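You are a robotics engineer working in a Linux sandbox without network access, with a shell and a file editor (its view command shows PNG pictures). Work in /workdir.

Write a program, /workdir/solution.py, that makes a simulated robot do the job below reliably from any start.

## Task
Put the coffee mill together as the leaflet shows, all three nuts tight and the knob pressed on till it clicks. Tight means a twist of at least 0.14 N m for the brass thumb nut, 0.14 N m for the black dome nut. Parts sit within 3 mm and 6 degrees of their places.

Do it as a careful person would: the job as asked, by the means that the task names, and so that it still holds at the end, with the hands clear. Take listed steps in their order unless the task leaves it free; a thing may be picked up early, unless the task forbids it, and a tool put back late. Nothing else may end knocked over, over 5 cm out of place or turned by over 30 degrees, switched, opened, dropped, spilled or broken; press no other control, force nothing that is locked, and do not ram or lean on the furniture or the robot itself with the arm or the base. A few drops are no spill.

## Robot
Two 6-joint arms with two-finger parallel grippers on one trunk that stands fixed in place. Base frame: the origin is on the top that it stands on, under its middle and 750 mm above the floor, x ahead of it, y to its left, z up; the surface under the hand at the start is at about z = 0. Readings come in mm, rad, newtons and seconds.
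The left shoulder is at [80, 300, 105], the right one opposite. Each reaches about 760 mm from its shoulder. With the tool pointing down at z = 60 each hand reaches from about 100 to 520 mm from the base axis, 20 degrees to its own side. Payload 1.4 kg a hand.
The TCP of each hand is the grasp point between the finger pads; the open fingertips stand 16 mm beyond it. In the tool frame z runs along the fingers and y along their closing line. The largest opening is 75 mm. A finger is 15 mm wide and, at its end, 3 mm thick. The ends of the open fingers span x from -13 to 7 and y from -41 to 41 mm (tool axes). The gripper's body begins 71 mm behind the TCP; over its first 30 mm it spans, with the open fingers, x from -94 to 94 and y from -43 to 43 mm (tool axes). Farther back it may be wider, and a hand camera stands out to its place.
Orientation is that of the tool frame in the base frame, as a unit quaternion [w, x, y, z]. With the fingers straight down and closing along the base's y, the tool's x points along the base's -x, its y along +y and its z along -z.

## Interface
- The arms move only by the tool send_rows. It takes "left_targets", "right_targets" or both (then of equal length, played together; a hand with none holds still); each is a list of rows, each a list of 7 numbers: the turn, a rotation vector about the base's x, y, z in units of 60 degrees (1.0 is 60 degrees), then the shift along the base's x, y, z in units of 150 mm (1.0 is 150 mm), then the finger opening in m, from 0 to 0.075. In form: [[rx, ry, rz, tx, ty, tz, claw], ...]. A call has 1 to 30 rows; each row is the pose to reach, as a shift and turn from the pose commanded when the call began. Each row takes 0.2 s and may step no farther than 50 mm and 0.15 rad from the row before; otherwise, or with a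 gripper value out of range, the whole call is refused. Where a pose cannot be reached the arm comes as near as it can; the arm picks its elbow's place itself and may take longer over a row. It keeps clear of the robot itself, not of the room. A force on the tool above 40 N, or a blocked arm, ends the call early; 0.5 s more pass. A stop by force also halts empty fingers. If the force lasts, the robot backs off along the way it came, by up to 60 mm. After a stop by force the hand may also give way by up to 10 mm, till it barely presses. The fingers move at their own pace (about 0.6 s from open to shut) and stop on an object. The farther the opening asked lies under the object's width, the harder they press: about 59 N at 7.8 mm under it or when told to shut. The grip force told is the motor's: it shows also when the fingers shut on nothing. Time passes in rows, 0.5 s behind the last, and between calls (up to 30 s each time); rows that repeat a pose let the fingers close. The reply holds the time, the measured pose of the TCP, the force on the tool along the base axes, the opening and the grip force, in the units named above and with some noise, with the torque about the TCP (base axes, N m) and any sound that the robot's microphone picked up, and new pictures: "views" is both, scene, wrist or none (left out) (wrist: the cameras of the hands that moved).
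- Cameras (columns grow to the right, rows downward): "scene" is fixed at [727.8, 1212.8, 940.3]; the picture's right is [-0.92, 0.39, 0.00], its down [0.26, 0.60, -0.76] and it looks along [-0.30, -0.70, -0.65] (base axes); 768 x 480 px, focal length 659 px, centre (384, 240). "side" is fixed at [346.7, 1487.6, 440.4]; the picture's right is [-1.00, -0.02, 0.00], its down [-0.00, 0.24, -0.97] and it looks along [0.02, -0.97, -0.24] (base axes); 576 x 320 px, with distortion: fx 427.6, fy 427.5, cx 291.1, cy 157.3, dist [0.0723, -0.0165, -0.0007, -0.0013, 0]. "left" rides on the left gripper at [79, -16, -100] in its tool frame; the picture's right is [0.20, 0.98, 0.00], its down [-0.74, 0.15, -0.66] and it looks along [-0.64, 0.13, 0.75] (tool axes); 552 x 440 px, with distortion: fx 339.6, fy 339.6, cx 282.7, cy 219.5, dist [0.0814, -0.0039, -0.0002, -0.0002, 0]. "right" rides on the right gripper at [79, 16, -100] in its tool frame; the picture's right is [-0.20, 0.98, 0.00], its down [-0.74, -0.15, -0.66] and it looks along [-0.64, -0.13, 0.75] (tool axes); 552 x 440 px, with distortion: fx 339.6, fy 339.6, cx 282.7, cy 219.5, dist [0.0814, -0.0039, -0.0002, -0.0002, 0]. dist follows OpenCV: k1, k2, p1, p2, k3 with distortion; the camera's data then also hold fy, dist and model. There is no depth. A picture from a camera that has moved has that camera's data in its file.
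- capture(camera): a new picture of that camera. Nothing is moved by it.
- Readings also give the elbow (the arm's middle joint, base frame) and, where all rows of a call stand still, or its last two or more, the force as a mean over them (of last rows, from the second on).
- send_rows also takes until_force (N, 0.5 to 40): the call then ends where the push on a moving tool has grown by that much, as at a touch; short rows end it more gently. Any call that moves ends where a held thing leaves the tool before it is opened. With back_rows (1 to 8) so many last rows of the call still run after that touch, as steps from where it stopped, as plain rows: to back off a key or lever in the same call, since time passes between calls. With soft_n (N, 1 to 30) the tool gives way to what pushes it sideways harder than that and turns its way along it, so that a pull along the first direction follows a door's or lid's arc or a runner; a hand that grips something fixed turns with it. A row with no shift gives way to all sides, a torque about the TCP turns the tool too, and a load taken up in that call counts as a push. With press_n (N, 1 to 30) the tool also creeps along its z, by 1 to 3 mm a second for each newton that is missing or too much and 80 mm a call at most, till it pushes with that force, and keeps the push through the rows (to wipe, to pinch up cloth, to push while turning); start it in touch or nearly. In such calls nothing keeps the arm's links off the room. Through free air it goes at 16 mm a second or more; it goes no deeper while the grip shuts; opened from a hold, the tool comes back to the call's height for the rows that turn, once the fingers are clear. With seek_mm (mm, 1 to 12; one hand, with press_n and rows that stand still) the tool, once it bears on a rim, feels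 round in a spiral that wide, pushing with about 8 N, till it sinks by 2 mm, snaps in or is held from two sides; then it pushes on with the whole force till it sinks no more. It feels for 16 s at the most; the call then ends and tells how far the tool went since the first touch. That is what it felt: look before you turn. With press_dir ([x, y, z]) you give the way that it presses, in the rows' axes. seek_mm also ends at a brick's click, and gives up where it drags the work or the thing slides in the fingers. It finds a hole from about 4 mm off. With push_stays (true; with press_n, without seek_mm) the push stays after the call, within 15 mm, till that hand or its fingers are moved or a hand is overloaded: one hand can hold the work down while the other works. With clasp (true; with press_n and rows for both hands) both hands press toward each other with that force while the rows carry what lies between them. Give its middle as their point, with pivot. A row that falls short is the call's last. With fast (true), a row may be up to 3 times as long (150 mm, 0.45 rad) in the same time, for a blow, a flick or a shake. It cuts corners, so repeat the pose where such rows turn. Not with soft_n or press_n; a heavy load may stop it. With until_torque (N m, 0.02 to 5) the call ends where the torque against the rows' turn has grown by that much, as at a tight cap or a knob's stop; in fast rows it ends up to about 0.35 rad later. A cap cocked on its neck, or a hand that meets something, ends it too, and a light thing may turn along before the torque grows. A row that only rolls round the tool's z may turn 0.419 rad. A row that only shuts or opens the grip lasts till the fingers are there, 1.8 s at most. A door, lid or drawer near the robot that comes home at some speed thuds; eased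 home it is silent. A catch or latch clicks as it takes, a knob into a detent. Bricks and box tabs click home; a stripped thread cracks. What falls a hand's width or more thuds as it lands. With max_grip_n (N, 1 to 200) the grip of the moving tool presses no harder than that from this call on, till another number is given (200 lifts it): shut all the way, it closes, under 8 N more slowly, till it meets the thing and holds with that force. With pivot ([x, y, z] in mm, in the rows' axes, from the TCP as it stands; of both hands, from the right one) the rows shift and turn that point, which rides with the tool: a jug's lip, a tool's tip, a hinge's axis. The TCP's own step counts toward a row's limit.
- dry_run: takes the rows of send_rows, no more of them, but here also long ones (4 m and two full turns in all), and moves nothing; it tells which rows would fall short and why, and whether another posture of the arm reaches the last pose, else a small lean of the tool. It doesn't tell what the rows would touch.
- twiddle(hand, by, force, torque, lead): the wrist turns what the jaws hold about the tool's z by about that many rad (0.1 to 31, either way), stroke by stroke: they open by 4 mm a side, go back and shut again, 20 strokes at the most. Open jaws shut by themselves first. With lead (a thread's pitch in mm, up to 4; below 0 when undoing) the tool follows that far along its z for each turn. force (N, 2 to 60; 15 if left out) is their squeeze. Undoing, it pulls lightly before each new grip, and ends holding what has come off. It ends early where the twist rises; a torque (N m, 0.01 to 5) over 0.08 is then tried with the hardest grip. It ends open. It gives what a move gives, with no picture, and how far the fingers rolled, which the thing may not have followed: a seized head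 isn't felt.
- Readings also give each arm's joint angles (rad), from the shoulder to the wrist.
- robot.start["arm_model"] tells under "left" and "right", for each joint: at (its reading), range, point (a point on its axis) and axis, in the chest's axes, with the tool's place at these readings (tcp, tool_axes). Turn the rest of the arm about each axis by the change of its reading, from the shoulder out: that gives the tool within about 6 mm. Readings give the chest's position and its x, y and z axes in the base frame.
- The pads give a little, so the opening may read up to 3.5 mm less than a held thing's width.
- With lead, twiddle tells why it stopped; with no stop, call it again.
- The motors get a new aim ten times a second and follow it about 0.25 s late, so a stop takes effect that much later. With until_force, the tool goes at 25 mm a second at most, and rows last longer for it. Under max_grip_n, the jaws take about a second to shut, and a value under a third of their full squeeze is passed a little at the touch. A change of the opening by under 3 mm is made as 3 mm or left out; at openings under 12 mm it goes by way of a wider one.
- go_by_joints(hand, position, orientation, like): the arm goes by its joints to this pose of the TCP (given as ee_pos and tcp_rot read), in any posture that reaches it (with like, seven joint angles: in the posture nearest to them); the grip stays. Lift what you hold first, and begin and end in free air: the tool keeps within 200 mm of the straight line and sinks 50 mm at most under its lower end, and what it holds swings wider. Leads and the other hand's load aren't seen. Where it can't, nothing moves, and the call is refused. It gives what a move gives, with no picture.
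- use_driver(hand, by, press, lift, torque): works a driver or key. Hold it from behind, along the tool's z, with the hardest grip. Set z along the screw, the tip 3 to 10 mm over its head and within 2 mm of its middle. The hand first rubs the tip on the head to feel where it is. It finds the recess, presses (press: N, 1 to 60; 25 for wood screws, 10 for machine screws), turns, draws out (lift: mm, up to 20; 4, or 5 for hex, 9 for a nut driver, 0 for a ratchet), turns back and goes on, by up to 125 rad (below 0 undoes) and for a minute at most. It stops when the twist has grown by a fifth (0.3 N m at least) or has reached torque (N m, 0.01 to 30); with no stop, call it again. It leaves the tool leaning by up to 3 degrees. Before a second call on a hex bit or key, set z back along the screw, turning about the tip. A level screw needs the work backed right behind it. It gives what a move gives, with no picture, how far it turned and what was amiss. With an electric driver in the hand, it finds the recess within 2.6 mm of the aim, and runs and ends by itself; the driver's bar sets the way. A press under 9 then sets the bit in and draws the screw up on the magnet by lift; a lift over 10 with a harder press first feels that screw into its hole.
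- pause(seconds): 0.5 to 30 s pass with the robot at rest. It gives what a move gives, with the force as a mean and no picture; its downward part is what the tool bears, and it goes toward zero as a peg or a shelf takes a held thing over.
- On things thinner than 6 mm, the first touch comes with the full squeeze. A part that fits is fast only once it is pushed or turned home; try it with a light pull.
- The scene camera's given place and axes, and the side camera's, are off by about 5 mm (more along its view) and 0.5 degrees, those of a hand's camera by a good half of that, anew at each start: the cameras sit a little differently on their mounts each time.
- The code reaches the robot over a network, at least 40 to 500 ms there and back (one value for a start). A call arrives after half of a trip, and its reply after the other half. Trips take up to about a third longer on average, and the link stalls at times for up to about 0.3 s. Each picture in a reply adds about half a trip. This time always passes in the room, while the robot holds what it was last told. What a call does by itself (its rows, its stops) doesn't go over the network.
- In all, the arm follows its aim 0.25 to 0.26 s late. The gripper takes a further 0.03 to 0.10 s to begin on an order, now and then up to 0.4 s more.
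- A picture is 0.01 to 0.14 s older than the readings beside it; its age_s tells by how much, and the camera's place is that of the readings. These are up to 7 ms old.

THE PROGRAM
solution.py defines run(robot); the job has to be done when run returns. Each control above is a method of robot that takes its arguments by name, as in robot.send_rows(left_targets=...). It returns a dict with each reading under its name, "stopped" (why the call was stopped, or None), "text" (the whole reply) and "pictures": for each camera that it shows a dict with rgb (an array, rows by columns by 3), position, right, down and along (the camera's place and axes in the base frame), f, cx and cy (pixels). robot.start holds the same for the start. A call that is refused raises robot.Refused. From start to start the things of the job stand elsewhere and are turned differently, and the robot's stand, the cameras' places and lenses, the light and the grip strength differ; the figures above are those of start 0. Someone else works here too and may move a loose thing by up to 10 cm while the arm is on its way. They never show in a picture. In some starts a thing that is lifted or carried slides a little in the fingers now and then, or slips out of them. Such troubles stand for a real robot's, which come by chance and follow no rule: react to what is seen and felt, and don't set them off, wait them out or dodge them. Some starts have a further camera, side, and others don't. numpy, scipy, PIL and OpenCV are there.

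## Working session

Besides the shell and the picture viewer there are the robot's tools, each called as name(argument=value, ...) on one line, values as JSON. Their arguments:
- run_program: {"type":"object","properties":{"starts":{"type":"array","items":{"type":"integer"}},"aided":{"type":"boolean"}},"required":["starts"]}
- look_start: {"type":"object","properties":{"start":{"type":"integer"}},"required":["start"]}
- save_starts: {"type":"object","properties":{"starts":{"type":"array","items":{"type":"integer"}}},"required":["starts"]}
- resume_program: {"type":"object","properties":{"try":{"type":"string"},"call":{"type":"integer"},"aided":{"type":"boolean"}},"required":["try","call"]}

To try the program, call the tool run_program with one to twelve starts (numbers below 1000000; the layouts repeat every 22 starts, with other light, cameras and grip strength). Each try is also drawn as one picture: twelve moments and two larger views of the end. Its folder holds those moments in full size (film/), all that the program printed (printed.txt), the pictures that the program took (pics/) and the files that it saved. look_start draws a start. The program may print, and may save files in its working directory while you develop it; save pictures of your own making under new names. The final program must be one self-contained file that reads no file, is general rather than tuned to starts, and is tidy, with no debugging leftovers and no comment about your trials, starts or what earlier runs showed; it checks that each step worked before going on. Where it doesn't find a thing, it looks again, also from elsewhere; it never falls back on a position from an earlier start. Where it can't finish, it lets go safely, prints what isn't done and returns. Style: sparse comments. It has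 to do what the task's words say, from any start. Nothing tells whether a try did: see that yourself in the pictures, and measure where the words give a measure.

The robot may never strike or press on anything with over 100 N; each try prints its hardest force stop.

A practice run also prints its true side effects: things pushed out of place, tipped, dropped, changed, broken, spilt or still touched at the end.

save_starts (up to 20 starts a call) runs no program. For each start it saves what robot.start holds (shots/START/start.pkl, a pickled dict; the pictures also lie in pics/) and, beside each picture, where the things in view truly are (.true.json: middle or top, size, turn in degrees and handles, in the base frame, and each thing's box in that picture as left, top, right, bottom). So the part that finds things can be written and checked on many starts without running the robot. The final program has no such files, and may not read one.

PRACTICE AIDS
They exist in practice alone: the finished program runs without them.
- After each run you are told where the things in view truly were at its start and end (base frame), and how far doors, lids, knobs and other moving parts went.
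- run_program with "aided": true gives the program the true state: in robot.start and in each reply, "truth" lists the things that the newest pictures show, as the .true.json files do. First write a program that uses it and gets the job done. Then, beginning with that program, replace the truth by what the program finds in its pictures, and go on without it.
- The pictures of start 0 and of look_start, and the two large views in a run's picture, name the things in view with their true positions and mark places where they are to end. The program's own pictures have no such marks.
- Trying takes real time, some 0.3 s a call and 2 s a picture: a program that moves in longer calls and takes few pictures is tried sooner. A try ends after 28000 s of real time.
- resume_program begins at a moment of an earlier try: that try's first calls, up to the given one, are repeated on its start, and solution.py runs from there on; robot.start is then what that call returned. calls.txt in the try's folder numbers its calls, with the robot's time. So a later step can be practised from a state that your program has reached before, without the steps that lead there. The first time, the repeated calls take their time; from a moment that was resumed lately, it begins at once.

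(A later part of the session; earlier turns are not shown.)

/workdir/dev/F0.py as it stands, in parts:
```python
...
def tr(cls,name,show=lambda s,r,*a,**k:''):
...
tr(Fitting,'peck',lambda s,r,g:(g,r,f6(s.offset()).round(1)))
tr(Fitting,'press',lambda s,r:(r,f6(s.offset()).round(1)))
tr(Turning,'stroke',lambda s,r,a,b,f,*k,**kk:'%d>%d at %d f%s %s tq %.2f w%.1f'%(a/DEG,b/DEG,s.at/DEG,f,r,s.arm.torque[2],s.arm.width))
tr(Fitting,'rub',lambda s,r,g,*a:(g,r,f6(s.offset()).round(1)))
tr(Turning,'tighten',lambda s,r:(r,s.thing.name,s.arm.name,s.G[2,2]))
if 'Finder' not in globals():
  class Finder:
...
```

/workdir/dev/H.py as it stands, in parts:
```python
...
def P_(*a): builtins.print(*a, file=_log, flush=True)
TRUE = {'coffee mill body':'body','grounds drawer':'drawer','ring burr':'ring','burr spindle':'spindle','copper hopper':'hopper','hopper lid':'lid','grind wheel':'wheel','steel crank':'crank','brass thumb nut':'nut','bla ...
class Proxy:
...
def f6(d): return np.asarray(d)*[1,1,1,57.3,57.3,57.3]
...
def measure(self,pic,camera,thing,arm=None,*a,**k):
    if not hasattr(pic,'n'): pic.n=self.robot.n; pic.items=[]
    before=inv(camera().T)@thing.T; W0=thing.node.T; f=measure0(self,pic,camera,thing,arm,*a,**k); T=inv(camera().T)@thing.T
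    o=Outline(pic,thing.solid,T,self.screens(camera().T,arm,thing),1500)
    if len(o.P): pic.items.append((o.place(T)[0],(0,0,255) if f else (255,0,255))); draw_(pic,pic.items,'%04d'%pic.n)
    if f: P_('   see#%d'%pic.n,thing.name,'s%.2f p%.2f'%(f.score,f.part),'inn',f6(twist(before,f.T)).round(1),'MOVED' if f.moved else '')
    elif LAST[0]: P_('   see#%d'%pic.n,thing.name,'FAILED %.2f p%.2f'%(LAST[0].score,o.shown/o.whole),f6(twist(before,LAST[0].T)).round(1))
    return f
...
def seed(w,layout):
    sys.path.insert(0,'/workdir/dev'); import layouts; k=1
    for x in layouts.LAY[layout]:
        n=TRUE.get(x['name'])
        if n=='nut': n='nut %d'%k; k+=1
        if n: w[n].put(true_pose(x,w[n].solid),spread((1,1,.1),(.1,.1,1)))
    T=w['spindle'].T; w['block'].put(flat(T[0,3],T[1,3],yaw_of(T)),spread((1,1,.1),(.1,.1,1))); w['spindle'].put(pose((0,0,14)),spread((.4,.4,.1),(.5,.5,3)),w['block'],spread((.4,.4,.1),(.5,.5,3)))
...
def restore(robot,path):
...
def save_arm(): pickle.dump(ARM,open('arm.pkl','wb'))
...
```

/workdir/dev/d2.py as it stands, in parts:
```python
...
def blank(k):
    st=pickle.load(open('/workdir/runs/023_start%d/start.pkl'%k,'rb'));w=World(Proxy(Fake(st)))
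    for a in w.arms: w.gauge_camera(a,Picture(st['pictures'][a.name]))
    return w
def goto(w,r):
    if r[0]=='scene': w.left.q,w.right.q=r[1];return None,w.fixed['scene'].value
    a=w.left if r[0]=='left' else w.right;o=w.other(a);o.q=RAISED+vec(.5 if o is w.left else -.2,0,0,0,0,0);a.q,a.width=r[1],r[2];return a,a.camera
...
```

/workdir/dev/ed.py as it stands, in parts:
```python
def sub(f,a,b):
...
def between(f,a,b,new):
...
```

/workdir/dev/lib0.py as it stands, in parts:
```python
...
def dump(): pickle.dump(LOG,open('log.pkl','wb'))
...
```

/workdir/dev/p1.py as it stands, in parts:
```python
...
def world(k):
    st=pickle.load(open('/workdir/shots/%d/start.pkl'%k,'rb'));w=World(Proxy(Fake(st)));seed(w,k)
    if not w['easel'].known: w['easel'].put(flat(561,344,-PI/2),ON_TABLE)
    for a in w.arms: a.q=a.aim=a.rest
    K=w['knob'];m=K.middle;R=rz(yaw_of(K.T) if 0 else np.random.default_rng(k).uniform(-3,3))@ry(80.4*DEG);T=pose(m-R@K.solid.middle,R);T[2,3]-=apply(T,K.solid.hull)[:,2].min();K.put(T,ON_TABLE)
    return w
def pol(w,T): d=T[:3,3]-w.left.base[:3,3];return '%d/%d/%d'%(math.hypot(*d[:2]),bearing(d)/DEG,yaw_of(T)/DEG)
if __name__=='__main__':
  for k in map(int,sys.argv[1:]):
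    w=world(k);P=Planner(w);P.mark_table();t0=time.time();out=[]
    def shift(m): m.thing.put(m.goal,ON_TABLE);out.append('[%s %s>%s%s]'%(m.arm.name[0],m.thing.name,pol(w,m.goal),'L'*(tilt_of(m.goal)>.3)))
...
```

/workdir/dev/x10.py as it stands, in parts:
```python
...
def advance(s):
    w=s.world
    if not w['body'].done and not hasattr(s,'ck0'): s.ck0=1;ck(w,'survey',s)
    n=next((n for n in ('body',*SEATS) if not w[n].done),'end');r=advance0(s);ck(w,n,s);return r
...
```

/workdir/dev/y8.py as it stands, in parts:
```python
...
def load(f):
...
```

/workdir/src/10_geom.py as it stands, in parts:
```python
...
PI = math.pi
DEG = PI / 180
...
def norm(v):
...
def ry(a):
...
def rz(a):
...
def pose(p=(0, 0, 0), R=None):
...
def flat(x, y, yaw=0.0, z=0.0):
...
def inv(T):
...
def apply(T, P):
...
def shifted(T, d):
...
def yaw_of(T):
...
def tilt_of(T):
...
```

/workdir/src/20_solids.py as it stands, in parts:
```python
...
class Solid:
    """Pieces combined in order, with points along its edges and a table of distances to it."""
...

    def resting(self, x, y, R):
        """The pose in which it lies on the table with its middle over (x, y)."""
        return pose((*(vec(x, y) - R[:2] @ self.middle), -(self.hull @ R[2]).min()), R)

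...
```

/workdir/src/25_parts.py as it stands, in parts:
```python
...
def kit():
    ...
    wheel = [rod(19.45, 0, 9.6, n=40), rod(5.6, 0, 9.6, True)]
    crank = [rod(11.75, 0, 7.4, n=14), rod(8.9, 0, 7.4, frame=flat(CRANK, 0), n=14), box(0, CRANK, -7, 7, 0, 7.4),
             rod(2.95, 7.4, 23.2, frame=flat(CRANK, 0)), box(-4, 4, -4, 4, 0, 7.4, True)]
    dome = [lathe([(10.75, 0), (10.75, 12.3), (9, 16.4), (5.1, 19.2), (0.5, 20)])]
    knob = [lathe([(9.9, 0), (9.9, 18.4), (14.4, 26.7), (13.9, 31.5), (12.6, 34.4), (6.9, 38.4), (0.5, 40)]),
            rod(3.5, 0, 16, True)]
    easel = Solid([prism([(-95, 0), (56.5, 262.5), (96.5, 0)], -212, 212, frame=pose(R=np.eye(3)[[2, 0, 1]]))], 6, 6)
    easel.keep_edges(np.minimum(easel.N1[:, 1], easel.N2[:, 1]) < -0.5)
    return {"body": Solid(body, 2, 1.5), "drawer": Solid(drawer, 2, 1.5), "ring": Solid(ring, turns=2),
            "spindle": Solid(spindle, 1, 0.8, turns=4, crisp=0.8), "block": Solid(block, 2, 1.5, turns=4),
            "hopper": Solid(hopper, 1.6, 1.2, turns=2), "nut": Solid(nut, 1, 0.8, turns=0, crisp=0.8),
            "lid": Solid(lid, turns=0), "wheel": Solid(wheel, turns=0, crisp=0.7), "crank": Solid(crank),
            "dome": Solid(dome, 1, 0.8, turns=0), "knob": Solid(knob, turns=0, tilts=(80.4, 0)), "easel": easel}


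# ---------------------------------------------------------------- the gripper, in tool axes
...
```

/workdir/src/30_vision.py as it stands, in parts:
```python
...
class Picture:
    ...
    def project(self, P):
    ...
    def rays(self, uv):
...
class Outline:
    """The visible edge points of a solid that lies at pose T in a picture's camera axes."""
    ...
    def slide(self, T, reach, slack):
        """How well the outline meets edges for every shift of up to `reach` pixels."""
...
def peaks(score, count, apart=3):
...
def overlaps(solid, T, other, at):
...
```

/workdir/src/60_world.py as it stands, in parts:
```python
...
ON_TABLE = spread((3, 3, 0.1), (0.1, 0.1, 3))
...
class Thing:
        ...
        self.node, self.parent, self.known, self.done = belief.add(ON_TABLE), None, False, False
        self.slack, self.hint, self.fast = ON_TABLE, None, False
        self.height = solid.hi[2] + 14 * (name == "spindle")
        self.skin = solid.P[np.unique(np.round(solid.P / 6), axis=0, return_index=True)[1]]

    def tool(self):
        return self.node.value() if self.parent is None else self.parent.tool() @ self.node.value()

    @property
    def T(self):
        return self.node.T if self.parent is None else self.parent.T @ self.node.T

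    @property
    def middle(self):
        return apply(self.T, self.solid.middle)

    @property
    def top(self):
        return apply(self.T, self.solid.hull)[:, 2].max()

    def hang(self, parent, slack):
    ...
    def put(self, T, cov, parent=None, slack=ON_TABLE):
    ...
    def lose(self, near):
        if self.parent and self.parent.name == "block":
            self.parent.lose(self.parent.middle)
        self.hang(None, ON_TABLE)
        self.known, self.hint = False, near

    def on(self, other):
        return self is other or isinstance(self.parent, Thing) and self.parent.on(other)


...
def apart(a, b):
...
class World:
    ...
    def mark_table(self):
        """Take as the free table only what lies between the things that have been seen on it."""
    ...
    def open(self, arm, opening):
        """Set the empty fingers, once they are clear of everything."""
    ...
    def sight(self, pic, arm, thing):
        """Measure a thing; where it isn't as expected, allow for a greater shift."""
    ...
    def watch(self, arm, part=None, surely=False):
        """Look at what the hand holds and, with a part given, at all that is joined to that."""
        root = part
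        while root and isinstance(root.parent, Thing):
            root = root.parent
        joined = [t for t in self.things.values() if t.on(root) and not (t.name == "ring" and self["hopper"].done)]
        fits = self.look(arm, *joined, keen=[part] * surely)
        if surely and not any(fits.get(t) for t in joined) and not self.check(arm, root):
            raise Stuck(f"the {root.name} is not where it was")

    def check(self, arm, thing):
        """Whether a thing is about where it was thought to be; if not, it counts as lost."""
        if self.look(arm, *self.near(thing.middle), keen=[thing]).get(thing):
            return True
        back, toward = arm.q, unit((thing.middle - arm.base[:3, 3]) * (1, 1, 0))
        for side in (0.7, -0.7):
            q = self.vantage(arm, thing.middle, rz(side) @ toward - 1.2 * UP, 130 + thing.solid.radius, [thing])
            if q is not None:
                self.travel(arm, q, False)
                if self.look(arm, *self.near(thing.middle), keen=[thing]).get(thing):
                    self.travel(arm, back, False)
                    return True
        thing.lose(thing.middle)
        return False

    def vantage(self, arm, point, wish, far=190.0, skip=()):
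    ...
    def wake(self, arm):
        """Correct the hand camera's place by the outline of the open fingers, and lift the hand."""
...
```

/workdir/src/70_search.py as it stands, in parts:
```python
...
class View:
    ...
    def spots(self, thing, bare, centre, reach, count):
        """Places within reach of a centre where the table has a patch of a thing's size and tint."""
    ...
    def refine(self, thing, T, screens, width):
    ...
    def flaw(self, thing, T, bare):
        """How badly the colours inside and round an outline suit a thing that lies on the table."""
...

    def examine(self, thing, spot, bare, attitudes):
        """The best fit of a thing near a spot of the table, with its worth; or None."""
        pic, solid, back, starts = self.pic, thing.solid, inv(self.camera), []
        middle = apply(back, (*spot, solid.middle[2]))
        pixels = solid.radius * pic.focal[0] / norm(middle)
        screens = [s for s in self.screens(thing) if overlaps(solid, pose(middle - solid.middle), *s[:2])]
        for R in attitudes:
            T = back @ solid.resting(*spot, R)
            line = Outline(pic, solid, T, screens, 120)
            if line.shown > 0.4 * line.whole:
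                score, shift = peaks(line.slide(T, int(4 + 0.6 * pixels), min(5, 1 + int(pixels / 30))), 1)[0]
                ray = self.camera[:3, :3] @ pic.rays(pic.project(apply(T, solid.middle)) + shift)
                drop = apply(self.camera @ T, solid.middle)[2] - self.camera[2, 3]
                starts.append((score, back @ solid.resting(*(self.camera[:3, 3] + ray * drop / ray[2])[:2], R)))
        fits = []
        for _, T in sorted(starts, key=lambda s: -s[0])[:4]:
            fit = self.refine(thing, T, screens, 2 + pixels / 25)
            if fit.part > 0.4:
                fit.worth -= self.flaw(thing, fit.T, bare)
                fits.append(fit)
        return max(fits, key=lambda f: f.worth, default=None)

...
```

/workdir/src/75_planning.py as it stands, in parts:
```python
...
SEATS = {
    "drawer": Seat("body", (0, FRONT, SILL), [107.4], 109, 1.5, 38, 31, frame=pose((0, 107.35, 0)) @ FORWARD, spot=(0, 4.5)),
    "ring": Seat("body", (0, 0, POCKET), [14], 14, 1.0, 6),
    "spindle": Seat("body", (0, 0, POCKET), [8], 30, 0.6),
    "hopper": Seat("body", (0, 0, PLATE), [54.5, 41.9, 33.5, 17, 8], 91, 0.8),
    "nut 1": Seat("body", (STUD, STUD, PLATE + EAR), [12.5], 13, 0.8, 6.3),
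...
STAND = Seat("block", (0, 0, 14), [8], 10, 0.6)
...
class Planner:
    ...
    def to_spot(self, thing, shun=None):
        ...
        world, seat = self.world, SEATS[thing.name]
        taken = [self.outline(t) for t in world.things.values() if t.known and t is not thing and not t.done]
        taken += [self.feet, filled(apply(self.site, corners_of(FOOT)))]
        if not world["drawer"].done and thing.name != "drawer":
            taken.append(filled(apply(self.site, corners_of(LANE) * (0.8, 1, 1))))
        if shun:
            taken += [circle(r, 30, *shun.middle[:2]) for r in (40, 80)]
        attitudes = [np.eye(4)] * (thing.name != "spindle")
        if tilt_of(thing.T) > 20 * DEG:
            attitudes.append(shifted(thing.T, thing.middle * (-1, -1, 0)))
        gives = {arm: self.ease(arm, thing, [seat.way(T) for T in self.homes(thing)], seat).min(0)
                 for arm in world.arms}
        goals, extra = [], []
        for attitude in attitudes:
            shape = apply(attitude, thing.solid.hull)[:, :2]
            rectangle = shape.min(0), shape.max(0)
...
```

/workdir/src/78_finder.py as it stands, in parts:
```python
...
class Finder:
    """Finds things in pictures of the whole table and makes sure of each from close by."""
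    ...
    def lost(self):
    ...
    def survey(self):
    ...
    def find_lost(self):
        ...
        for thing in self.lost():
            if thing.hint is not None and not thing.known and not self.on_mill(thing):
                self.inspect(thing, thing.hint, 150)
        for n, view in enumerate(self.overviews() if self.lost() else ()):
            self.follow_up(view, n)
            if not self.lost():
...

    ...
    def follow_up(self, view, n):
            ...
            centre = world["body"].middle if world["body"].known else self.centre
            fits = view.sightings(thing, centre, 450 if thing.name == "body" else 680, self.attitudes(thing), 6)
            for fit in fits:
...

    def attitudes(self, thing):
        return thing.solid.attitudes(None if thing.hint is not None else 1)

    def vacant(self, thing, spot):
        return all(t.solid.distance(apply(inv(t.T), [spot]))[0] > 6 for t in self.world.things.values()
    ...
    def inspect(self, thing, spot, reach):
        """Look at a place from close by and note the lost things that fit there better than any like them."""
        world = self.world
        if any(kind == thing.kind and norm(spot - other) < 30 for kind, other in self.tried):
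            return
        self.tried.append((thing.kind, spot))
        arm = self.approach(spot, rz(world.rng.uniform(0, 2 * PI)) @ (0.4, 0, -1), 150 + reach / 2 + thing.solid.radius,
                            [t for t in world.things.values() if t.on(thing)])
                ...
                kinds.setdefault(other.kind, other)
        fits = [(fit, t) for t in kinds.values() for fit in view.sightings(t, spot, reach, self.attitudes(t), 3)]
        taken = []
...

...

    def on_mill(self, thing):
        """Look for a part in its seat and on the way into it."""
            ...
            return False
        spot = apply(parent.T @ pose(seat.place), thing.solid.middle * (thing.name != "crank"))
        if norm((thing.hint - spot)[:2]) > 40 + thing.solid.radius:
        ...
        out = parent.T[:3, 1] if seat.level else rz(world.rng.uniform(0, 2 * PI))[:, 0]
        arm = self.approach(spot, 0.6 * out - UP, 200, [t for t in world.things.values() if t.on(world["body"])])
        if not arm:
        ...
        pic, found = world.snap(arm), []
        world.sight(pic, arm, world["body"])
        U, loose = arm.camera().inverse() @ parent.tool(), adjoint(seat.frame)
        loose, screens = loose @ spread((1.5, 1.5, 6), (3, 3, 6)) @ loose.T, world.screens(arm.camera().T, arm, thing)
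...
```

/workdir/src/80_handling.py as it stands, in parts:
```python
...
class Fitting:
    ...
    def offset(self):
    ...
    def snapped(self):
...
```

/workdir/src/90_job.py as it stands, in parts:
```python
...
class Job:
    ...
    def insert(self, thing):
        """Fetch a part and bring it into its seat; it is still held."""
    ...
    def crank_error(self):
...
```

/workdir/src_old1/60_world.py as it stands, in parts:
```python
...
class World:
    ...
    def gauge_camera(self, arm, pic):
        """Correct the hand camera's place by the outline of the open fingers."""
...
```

```bash
cd /workdir && cat > /tmp/e.py <<'E'
import sys;sys.path.insert(0,'/workdir/dev')
from ed import *
F='src/78_finder.py';W='src/60_world.py';S='src/70_search.py';P='src/75_planning.py';J='src/90_job.py'
sub(W,'''        if self.parent and self.parent.name == "block":
            self.parent.lose(self.parent.middle)
''','')
sub(W,'''        thing.lose(thing.middle)
        return False
''','''        if thing.parent is self["block"]:
            thing.parent.lose(thing.parent.middle)
        thing.lose(thing.middle)
        return False
''')
sub(F,'''        if any(kind == thing.kind and norm(spot - other) < 30 for kind, other in self.tried):
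            return
        self.tried.append((thing.kind, spot))
''','''        if any(other is thing and norm(spot - place) < 30 for other, place in self.tried):
            return
        self.tried.append((thing, spot))
''')
sub(F,'''            if thing.hint is not None and not thing.known and not self.on_mill(thing):
                self.inspect(thing, thing.hint, 150)
''','''            seats = [SEATS[thing.name]] + [STAND] * (thing.name == "spindle") if thing.name in SEATS else []
            if thing.hint is not None and not thing.known and not any(self.in_seat(thing, seat) for seat in seats):
                self.inspect(thing, thing.hint, 150)
''')
between(F,'    def on_mill(self','        spot = apply(parent.T','''    def in_seat(self, thing, seat):
        """Look for a part in a seat and on the way into it."""
        world, parent = self.world, self.world[seat.parent]
        if not parent.known or not parent.done and seat is not STAND:
            return False
''')
sub(F,'[t for t in world.things.values() if t.on(world["body"])])','[t for t in world.things.values() if t.on(parent.root)])')
sub(F,'world.sight(pic, arm, world["body"])\n        U,','world.sight(pic, arm, parent.root)\n        U,')
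sub(F,'''    def attitudes(self, thing):
        return thing.solid.attitudes(None if thing.hint is not None else 1)

''','')
sub(F,', self.attitudes(thing), 6)',', 6)')
sub(F,', self.attitudes(t), 3)',', 3)')
sub(W,'''    def on(self, other):''','''    @property
    def root(self):
        return self.parent.root if isinstance(self.parent, Thing) else self

    def on(self, other):''')
sub(W,'''        root = part
        while root and isinstance(root.parent, Thing):
            root = root.parent
''','''        root = part and part.root
''')
between('src/20_solids.py','    def attitudes(self','    def resting','''    def attitudes(self, stance):
        """All the ways it can lie in a stance, 10 degrees apart."""
        span = 360 if abs(stance[2, 2]) < 0.99 else 360 // (self.turns or 36)
        return [rz(yaw * DEG) @ stance for yaw in range(0, span, 10)]

''')
between(S,'    def examine(self','','''    def examine(self, thing, spot, bare, stance):
        """Fits of a thing that lies in a stance near a spot of the table."""
        pic, solid, camera, starts = self.pic, thing.solid, self.camera, []
        back = inv(camera)
        middle = apply(back, (*spot, solid.middle[2]))
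        pixels = solid.radius * pic.focal[0] / norm(middle)
        screens = [s for s in self.screens(thing) if overlaps(solid, pose(middle - solid.middle), *s[:2])]
        for R in solid.attitudes(stance):
            T = back @ solid.resting(*spot, R)
            line = Outline(pic, solid, T, screens, 120)
            if line.shown > 0.4 * line.whole:
                score, shift = peaks(line.slide(T, int(4 + 0.6 * pixels), min(5, 1 + int(pixels / 30))), 1)[0]
                ray = camera[:3, :3] @ pic.rays(pic.project(apply(T, solid.middle)) + shift)
                drop = apply(camera @ T, solid.middle)[2] - camera[2, 3]
                starts.append((score, back @ solid.resting(*(camera[:3, 3] + ray * drop / ray[2])[:2], R)))
        tipped = thing.hint is not None and abs(tilt_of(stance) - tilt_of(thing.T)) > 25 * DEG
        for _, T in sorted(starts, key=lambda s: -s[0])[:4]:
            fit = self.refine(thing, T, screens, 2 + pixels / 25)
            if fit.part > 0.4:
                fit.worth -= self.flaw(thing, fit.T, bare) + 0.08 * tipped
                yield fit

    def sightings(self, thing, centre, reach, count):
        """The best fit at each of the likeliest spots, best first. Only what has been lost may have tipped over."""
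        bare, stances = self.bare(thing), thing.solid.stances[:1 if thing.hint is None else None]
        best = (max((fit for stance in stances for fit in self.examine(thing, spot, bare, stance)),
                    key=lambda f: f.worth, default=None) for spot in self.spots(thing, bare, centre, reach, count))
        return sorted(filter(None, best), key=lambda f: -f.worth)


''')
between('src/25_parts.py','    return {"body": Solid','\n\n# ---','''    return {"body": Solid(body, 2, 1.5), "drawer": Solid(drawer, 2, 1.5), "ring": Solid(ring, turns=2),
            "spindle": Solid(spindle, 1, 0.8, turns=4, crisp=0.8, tilts=(95.3,)),
            "block": Solid(block, 2, 1.5, turns=4), "hopper": Solid(hopper, 1.6, 1.2, turns=2),
            "nut": Solid(nut, 1, 0.8, turns=0, crisp=0.8, tilts=(0, 52.8, 90, 180)), "lid": Solid(lid, turns=0),
            "wheel": Solid(wheel, turns=0, crisp=0.7), "crank": Solid(crank), "easel": easel,
            "dome": Solid(dome, 1, 0.8, turns=0, tilts=(0, 90)), "knob": Solid(knob, turns=0, tilts=(80.4, 0))}
''')
sub(P,'''        if tilt_of(thing.T) > 20 * DEG:
            attitudes.append(shifted(thing.T, thing.middle * (-1, -1, 0)))
''','''        if tilt_of(thing.T) > 150 * DEG:
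            attitudes = [thing.solid.resting(0, 0, ry(PI / 2))]
        elif tilt_of(thing.T) > 20 * DEG:
            attitudes.append(shifted(thing.T, thing.middle * (-1, -1, 0)))
''')
# dev harness
between('dev/F0.py',"if 'Finder' not in globals():",'','''def truth_of(w,t,m):
    c=[x for x in w.robot.truth or [] if TRUE.get(x['name'])==t.kind];x=min(c,key=lambda x:norm(x['centre']-m),default=None)
    return x and ((m-x['centre']).round(0),x['yaw'],x['tilt'])
tr(Finder,'note',lambda s,r,t,f,c:(t.name,'worth %.2f'%f.worth,t.middle.round(0),'yaw %.0f tilt %.0f'%(yaw_of(t.T)/DEG,tilt_of(t.T)/DEG),truth_of(s.world,t,t.middle)))
tr(Finder,'inspect',lambda s,r,t,p,*a:None if t.known else ('NOTHING',t.name,p.round(0),truth_of(s.world,t,p),s.world.robot.n))
tr(Finder,'face',lambda s,r,t:('yaw %.0f'%(yaw_of(t.T)/DEG),truth_of(s.world,t,t.middle)))
tr(Finder,'in_seat',lambda s,r,t,st:r and (t.name,t.node.T[:3,3]-st.place,yaw_of(t.node.T)/DEG) or None)
tr(Finder,'follow_up',lambda s,r,v,n:(n,[t.name for t in s.lost()],s.world.robot.n,'real %.0f'%(time.time()-s.world.robot.t0)))
tr(Job,'point_crank',lambda s,r:s.crank_error()/DEG)
tr(Job,'free_crank',lambda s,r,*a:s.crank_error()/DEG)
tr(Thing,'lose',lambda s,r,p:('LOST',s.name,p.round(0)))
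def ck(w,name,job):
    S=dict(n=w.robot.n,cov=w.belief.cov,nodes=[(n.T,n.total) for n in w.belief.nodes],site=job.planner.site,table=w.table,fast={k:(t.fast,t.hint) for k,t in w.things.items()},
      things={k:(t.parent and t.parent.name,t.known,t.done,t.slack) for k,t in w.things.items()},
      arms=[(a.q,a.aim,a.bias,a.visited,a.opening,a.held and a.held.name,(a.held_width,a.load)) for a in w.arms])
    pickle.dump(S,open('ck_%s.pkl'%name.replace(' ',''),'wb'));save_arm(); P_('== CK',name,'call',w.robot.n,'t',w.robot.last['time_s'],'real %.0f'%(time.time()-w.robot.t0))
def make_job(robot,path=None):
    if path:
        w=restore(robot,path);S=pickle.load(open(path,'rb'));job=Job.__new__(Job);job.world=w;job.planner=Planner(w);job.finder=Finder(w);job.planner.site,w.table=S['site'],S['table'];job.undo={};job.troubles=job.pointings=0;job.surveyed=True;w.wake=lambda a:None
        for k,(f,h) in S.get('fast',{}).items(): w[k].fast,w[k].hint=f,h
    else:
        pickle.dump(robot.start,open('start.pkl','wb'));job=Job(Proxy(robot))
    return job
''')
sub('dev/F0.py',"lambda s,r:(r,f6(s.offset()).round(1)))\ntr(Turning,'stroke'","lambda s,r:(s.snapped(),f6(s.offset()).round(1)))\ntr(Turning,'stroke'")
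sub('dev/x10.py',"if not w['body'].done and not hasattr","if not hasattr")
sub('dev/p1.py','P.mark_table()','w.mark_table()')
sub('dev/p1.py',"    for a in w.arms: a.q=a.aim=a.rest\n","    for a in w.arms: a.q=a.aim=a.rest\n    for t in w.things.values():\n        if not t.known: t.put(flat(200,100),ON_TABLE)\n")
sub('dev/d2.py',"    for a in w.arms: w.gauge_camera(a,Picture(st['pictures'][a.name]))\n","")
sub('dev/d2.py',"w.fixed['scene'].value","w.scene.value")
E
python /tmp/e.py && cat > dev/x13.py <<'E'
def run(robot):
    job=make_job(robot);w=job.world
    for a in w.arms: w.wake(a)
    try: job.finder.survey()
    except Stuck as e: P_('!! TROUBLE',e)
    ck(w,'survey',job)
    sys.path.insert(0,'/workdir/dev');import layouts
    w.robot.truth=w.robot.capture(camera='scene').get('truth')
    P_('final',*['%s%s'%(t.name[:3],truth_of(w,t,t.middle)[0][:2].astype(int)) for t in w.things.values() if t.known and truth_of(w,t,t.middle)])
E
python dev/build.py dev/H.py dev/F0.py dev/x13.py && cd /tmp && python -c "
import sys;sys.path.insert(0,'/workdir');import solution" && echo ok
```

```text
ok
```

run_program(starts=[241,245,250,256], aided=true)

```text
start 241: the program ran to its end; ended at 579 s after 135 calls; force stops 1, the hardest at 46 N; side effects: none; picture: runs/029_start241/film.png
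truly, at the start (base frame, mm): coffee mill body middle [395.0, 213.0, 47.0], turned 124.0 degrees; grounds drawer middle [423.0, 462.0, 21.0], turned -57.0 degrees; ring burr middle [210.0, 377.0, 11.0], turned 74.0 degrees; burr spindle middle [187.0, 202.0, 63.0], turned -104.0 degrees; copper hopper middle [541.0, 617.0, 23.0], turned 113.0 degrees; hopper lid middle [37.0, 131.0, 7.0], turned 140.0 degrees; grind wheel middle [193.0, -112.0, 5.0], turned -175.0 degrees; steel crank middle [245.0, 50.0, 12.0], turned 174.0 degrees; brass thumb nut middle [535.0, 288.0, 8.0], turned -147.0 degrees; brass thumb nut middle [614.0, 528.0, 8.0], turned 119.0 degrees; black dome nut middle [234.0, 281.0, 10.0], turned -159.0 degrees; crank knob middle [685.0, 349.0, 13.0], turned 177.0 degrees; spindle block middle [187.0, 202.0, 7.0], turned -104.0 degrees; leaflet middle [509.0, -3.0, 133.0], turned -133.0 degrees; ring shelf middle [-92.0, -290.0, 6.0], turned -135.0 degrees
truly, at the end (base frame, mm): coffee mill body middle [395.0, 213.0, 47.0], turned 124.0 degrees; grounds drawer middle [423.0, 462.0, 21.0], turned -57.0 degrees; ring burr middle [210.0, 377.0, 11.0], turned 74.0 degrees; burr spindle middle [187.0, 202.0, 63.0], turned -104.0 degrees; copper hopper middle [541.0, 617.0, 23.0], turned 113.0 degrees; hopper lid middle [37.0, 131.0, 7.0], turned 140.0 degrees; grind wheel middle [193.0, -112.0, 5.0], turned -175.0 degrees; steel crank middle [245.0, 50.0, 12.0], turned 174.0 degrees; brass thumb nut middle [614.0, 528.0, 8.0], turned 119.0 degrees; black dome nut middle [234.0, 281.0, 10.0], turned -159.0 degrees; crank knob middle [685.0, 349.0, 13.0], turned 177.0 degrees; leaflet middle [509.0, -3.0, 133.0], turned -133.0 degrees

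start 245: the program ran to its end; ended at 664 s after 175 calls; force stops 4, the hardest at 50 N; side effects: none; picture: runs/029_start245/film.png
truly, at the start (base frame, mm): coffee mill body middle [282.0, 364.0, 47.0], turned -11.0 degrees; grounds drawer middle [365.0, 145.0, 21.0], turned 54.0 degrees; ring burr middle [201.0, 138.0, 11.0], turned -145.0 degrees; burr spindle middle [115.0, 86.0, 63.0], turned -163.0 degrees; copper hopper middle [411.0, 560.0, 23.0], turned 111.0 degrees; hopper lid middle [-94.0, 75.0, 7.0], turned 134.0 degrees; grind wheel middle [311.0, 24.0, 5.0], turned -104.0 degrees; steel crank middle [242.0, -61.0, 12.0], turned -135.0 degrees; brass thumb nut middle [454.0, 394.0, 8.0], turned 147.0 degrees; brass thumb nut middle [226.0, 228.0, 8.0], turned -44.0 degrees; black dome nut middle [37.0, 132.0, 10.0], turned 118.0 degrees; crank knob middle [593.0, 490.0, 13.0], turned -92.0 degrees; leaflet middle [458.0, -35.0, 133.0], turned -136.0 degrees; spindle block middle [115.0, 86.0, 7.0], turned -163.0 degrees
truly, at the end (base frame, mm): coffee mill body middle [282.0, 364.0, 47.0], turned -11.0 degrees; grounds drawer middle [365.0, 145.0, 21.0], turned 54.0 degrees; ring burr middle [201.0, 138.0, 11.0], turned -145.0 degrees; burr spindle middle [115.0, 86.0, 63.0], turned -163.0 degrees; copper hopper middle [411.0, 560.0, 23.0], turned 111.0 degrees; hopper lid middle [-94.0, 75.0, 7.0], turned 134.0 degrees; grind wheel middle [311.0, 24.0, 5.0], turned -104.0 degrees; steel crank middle [242.0, -61.0, 12.0], turned -135.0 degrees; brass thumb nut middle [454.0, 394.0, 8.0], turned 147.0 degrees; brass thumb nut middle [226.0, 228.0, 8.0], turned -44.0 degrees; black dome nut middle [37.0,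 132.0, 10.0], turned 118.0 degrees; crank knob middle [593.0, 490.0, 13.0], turned -92.0 degrees; leaflet middle [458.0, -35.0, 133.0], turned -136.0 degrees

start 250: the program ran to its end; ended at 207 s after 61 calls; force stops 0; side effects: none; picture: runs/029_start250/film.png
truly, at the start (base frame, mm): coffee mill body middle [216.0, 375.0, 47.0], turned 149.0 degrees; grounds drawer middle [398.0, 208.0, 21.0], turned -157.0 degrees; ring burr middle [70.0, 98.0, 11.0], turned 117.0 degrees; burr spindle middle [152.0, 168.0, 63.0], turned -129.0 degrees; copper hopper middle [535.0, 612.0, 23.0], turned 119.0 degrees; hopper lid middle [16.0, -121.0, 7.0], turned -40.0 degrees; grind wheel middle [101.0, 24.0, 5.0], turned -16.0 degrees; steel crank middle [264.0, -48.0, 12.0], turned 177.0 degrees; brass thumb nut middle [701.0, 292.0, 8.0], turned 179.0 degrees; brass thumb nut middle [554.0, 421.0, 8.0], turned 96.0 degrees; black dome nut middle [148.0, -16.0, 10.0], turned -89.0 degrees; crank knob middle [448.0, 416.0, 13.0], turned -93.0 degrees; spindle block middle [152.0, 168.0, 7.0], turned -129.0 degrees; leaflet middle [530.0, -30.0, 133.0], turned -131.0 degrees; ring shelf middle [-92.0, -361.0, 6.0], turned -135.0 degrees
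truly, at the end (base frame, mm): coffee mill body middle [216.0, 375.0, 47.0], turned 149.0 degrees; grounds drawer middle [398.0, 208.0, 21.0], turned -157.0 degrees; ring burr middle [70.0, 98.0, 11.0], turned 117.0 degrees; burr spindle middle [152.0, 168.0, 63.0], turned -129.0 degrees; copper hopper middle [535.0, 612.0, 23.0], turned 119.0 degrees; hopper lid middle [16.0, -121.0, 7.0], turned -40.0 degrees; grind wheel middle [101.0, 24.0, 5.0], turned -16.0 degrees; steel crank middle [264.0, -48.0, 12.0], turned 177.0 degrees; brass thumb nut middle [701.0, 292.0, 8.0], turned 179.0 degrees; brass thumb nut middle [554.0, 421.0, 8.0], turned 96.0 degrees; black dome nut middle [148.0, -16.0, 10.0], turned -89.0 degrees; crank knob middle [448.0, 416.0, 13.0], turned -93.0 degrees; spindle block middle [152.0, 168.0, 7.0], turned -129.0 degrees

start 256: the program ran to its end; ended at 253 s after 73 calls; force stops 0; side effects: none; picture: runs/029_start256/film.png
truly, at the start (base frame, mm): coffee mill body middle [294.0, 462.0, 47.0], turned 84.0 degrees; grounds drawer middle [106.0, 494.0, 21.0], turned 87.0 degrees; ring burr middle [185.0, 250.0, 11.0], turned 69.0 degrees; burr spindle middle [175.0, 137.0, 63.0], turned -71.0 degrees; copper hopper middle [97.0, 740.0, 23.0], turned 60.0 degrees; hopper lid middle [319.0, 67.0, 7.0], turned -176.0 degrees; grind wheel middle [151.0, -95.0, 5.0], turned -119.0 degrees; steel crank middle [359.0, -110.0, 12.0], turned -170.0 degrees; brass thumb nut middle [262.0, 691.0, 8.0], turned 31.0 degrees; brass thumb nut middle [287.0, 346.0, 8.0], turned 8.0 degrees; black dome nut middle [103.0, 147.0, 10.0], turned -88.0 degrees; crank knob middle [397.0, 627.0, 13.0], turned 3.0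 degrees; leaflet middle [530.0, 362.0, 133.0], turned -97.0 degrees; ring shelf middle [341.0, -370.0, 6.0], turned -90.0 degrees; wooden pillar middle [228.0, -380.0, 60.0], turned -90.0 degrees; wooden pillar middle [228.0, -430.0, 60.0], turned -90.0 degrees
truly, at the end (base frame, mm): coffee mill body middle [294.0, 462.0, 47.0], turned 84.0 degrees; grounds drawer middle [106.0, 494.0, 21.0], turned 87.0 degrees; ring burr middle [185.0, 250.0, 11.0], turned 69.0 degrees; burr spindle middle [175.0, 137.0, 63.0], turned -71.0 degrees; copper hopper middle [97.0, 740.0, 23.0], turned 60.0 degrees; hopper lid middle [319.0, 67.0, 7.0], turned -176.0 degrees; grind wheel middle [151.0, -95.0, 5.0], turned -119.0 degrees; steel crank middle [359.0, -110.0, 12.0], turned -170.0 degrees; brass thumb nut middle [262.0, 691.0, 8.0], turned 31.0 degrees; brass thumb nut middle [287.0, 346.0, 8.0], turned 8.0 degrees; black dome nut middle [103.0, 147.0, 10.0], turned -88.0 degrees; crank knob middle [397.0, 627.0, 13.0], turned 3.0 degrees; leaflet middle [530.0, 362.0, 133.0], turned -97.0 degrees; wooden pillar middle [228.0, -430.0, 60.0], turned -90.0 degrees; wooden pillar middle [228.0, -380.0, 60.0], turned -90.0 degrees; wooden pillar middle [228.0, -480.0, 60.0], turned -90.0 degrees
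```

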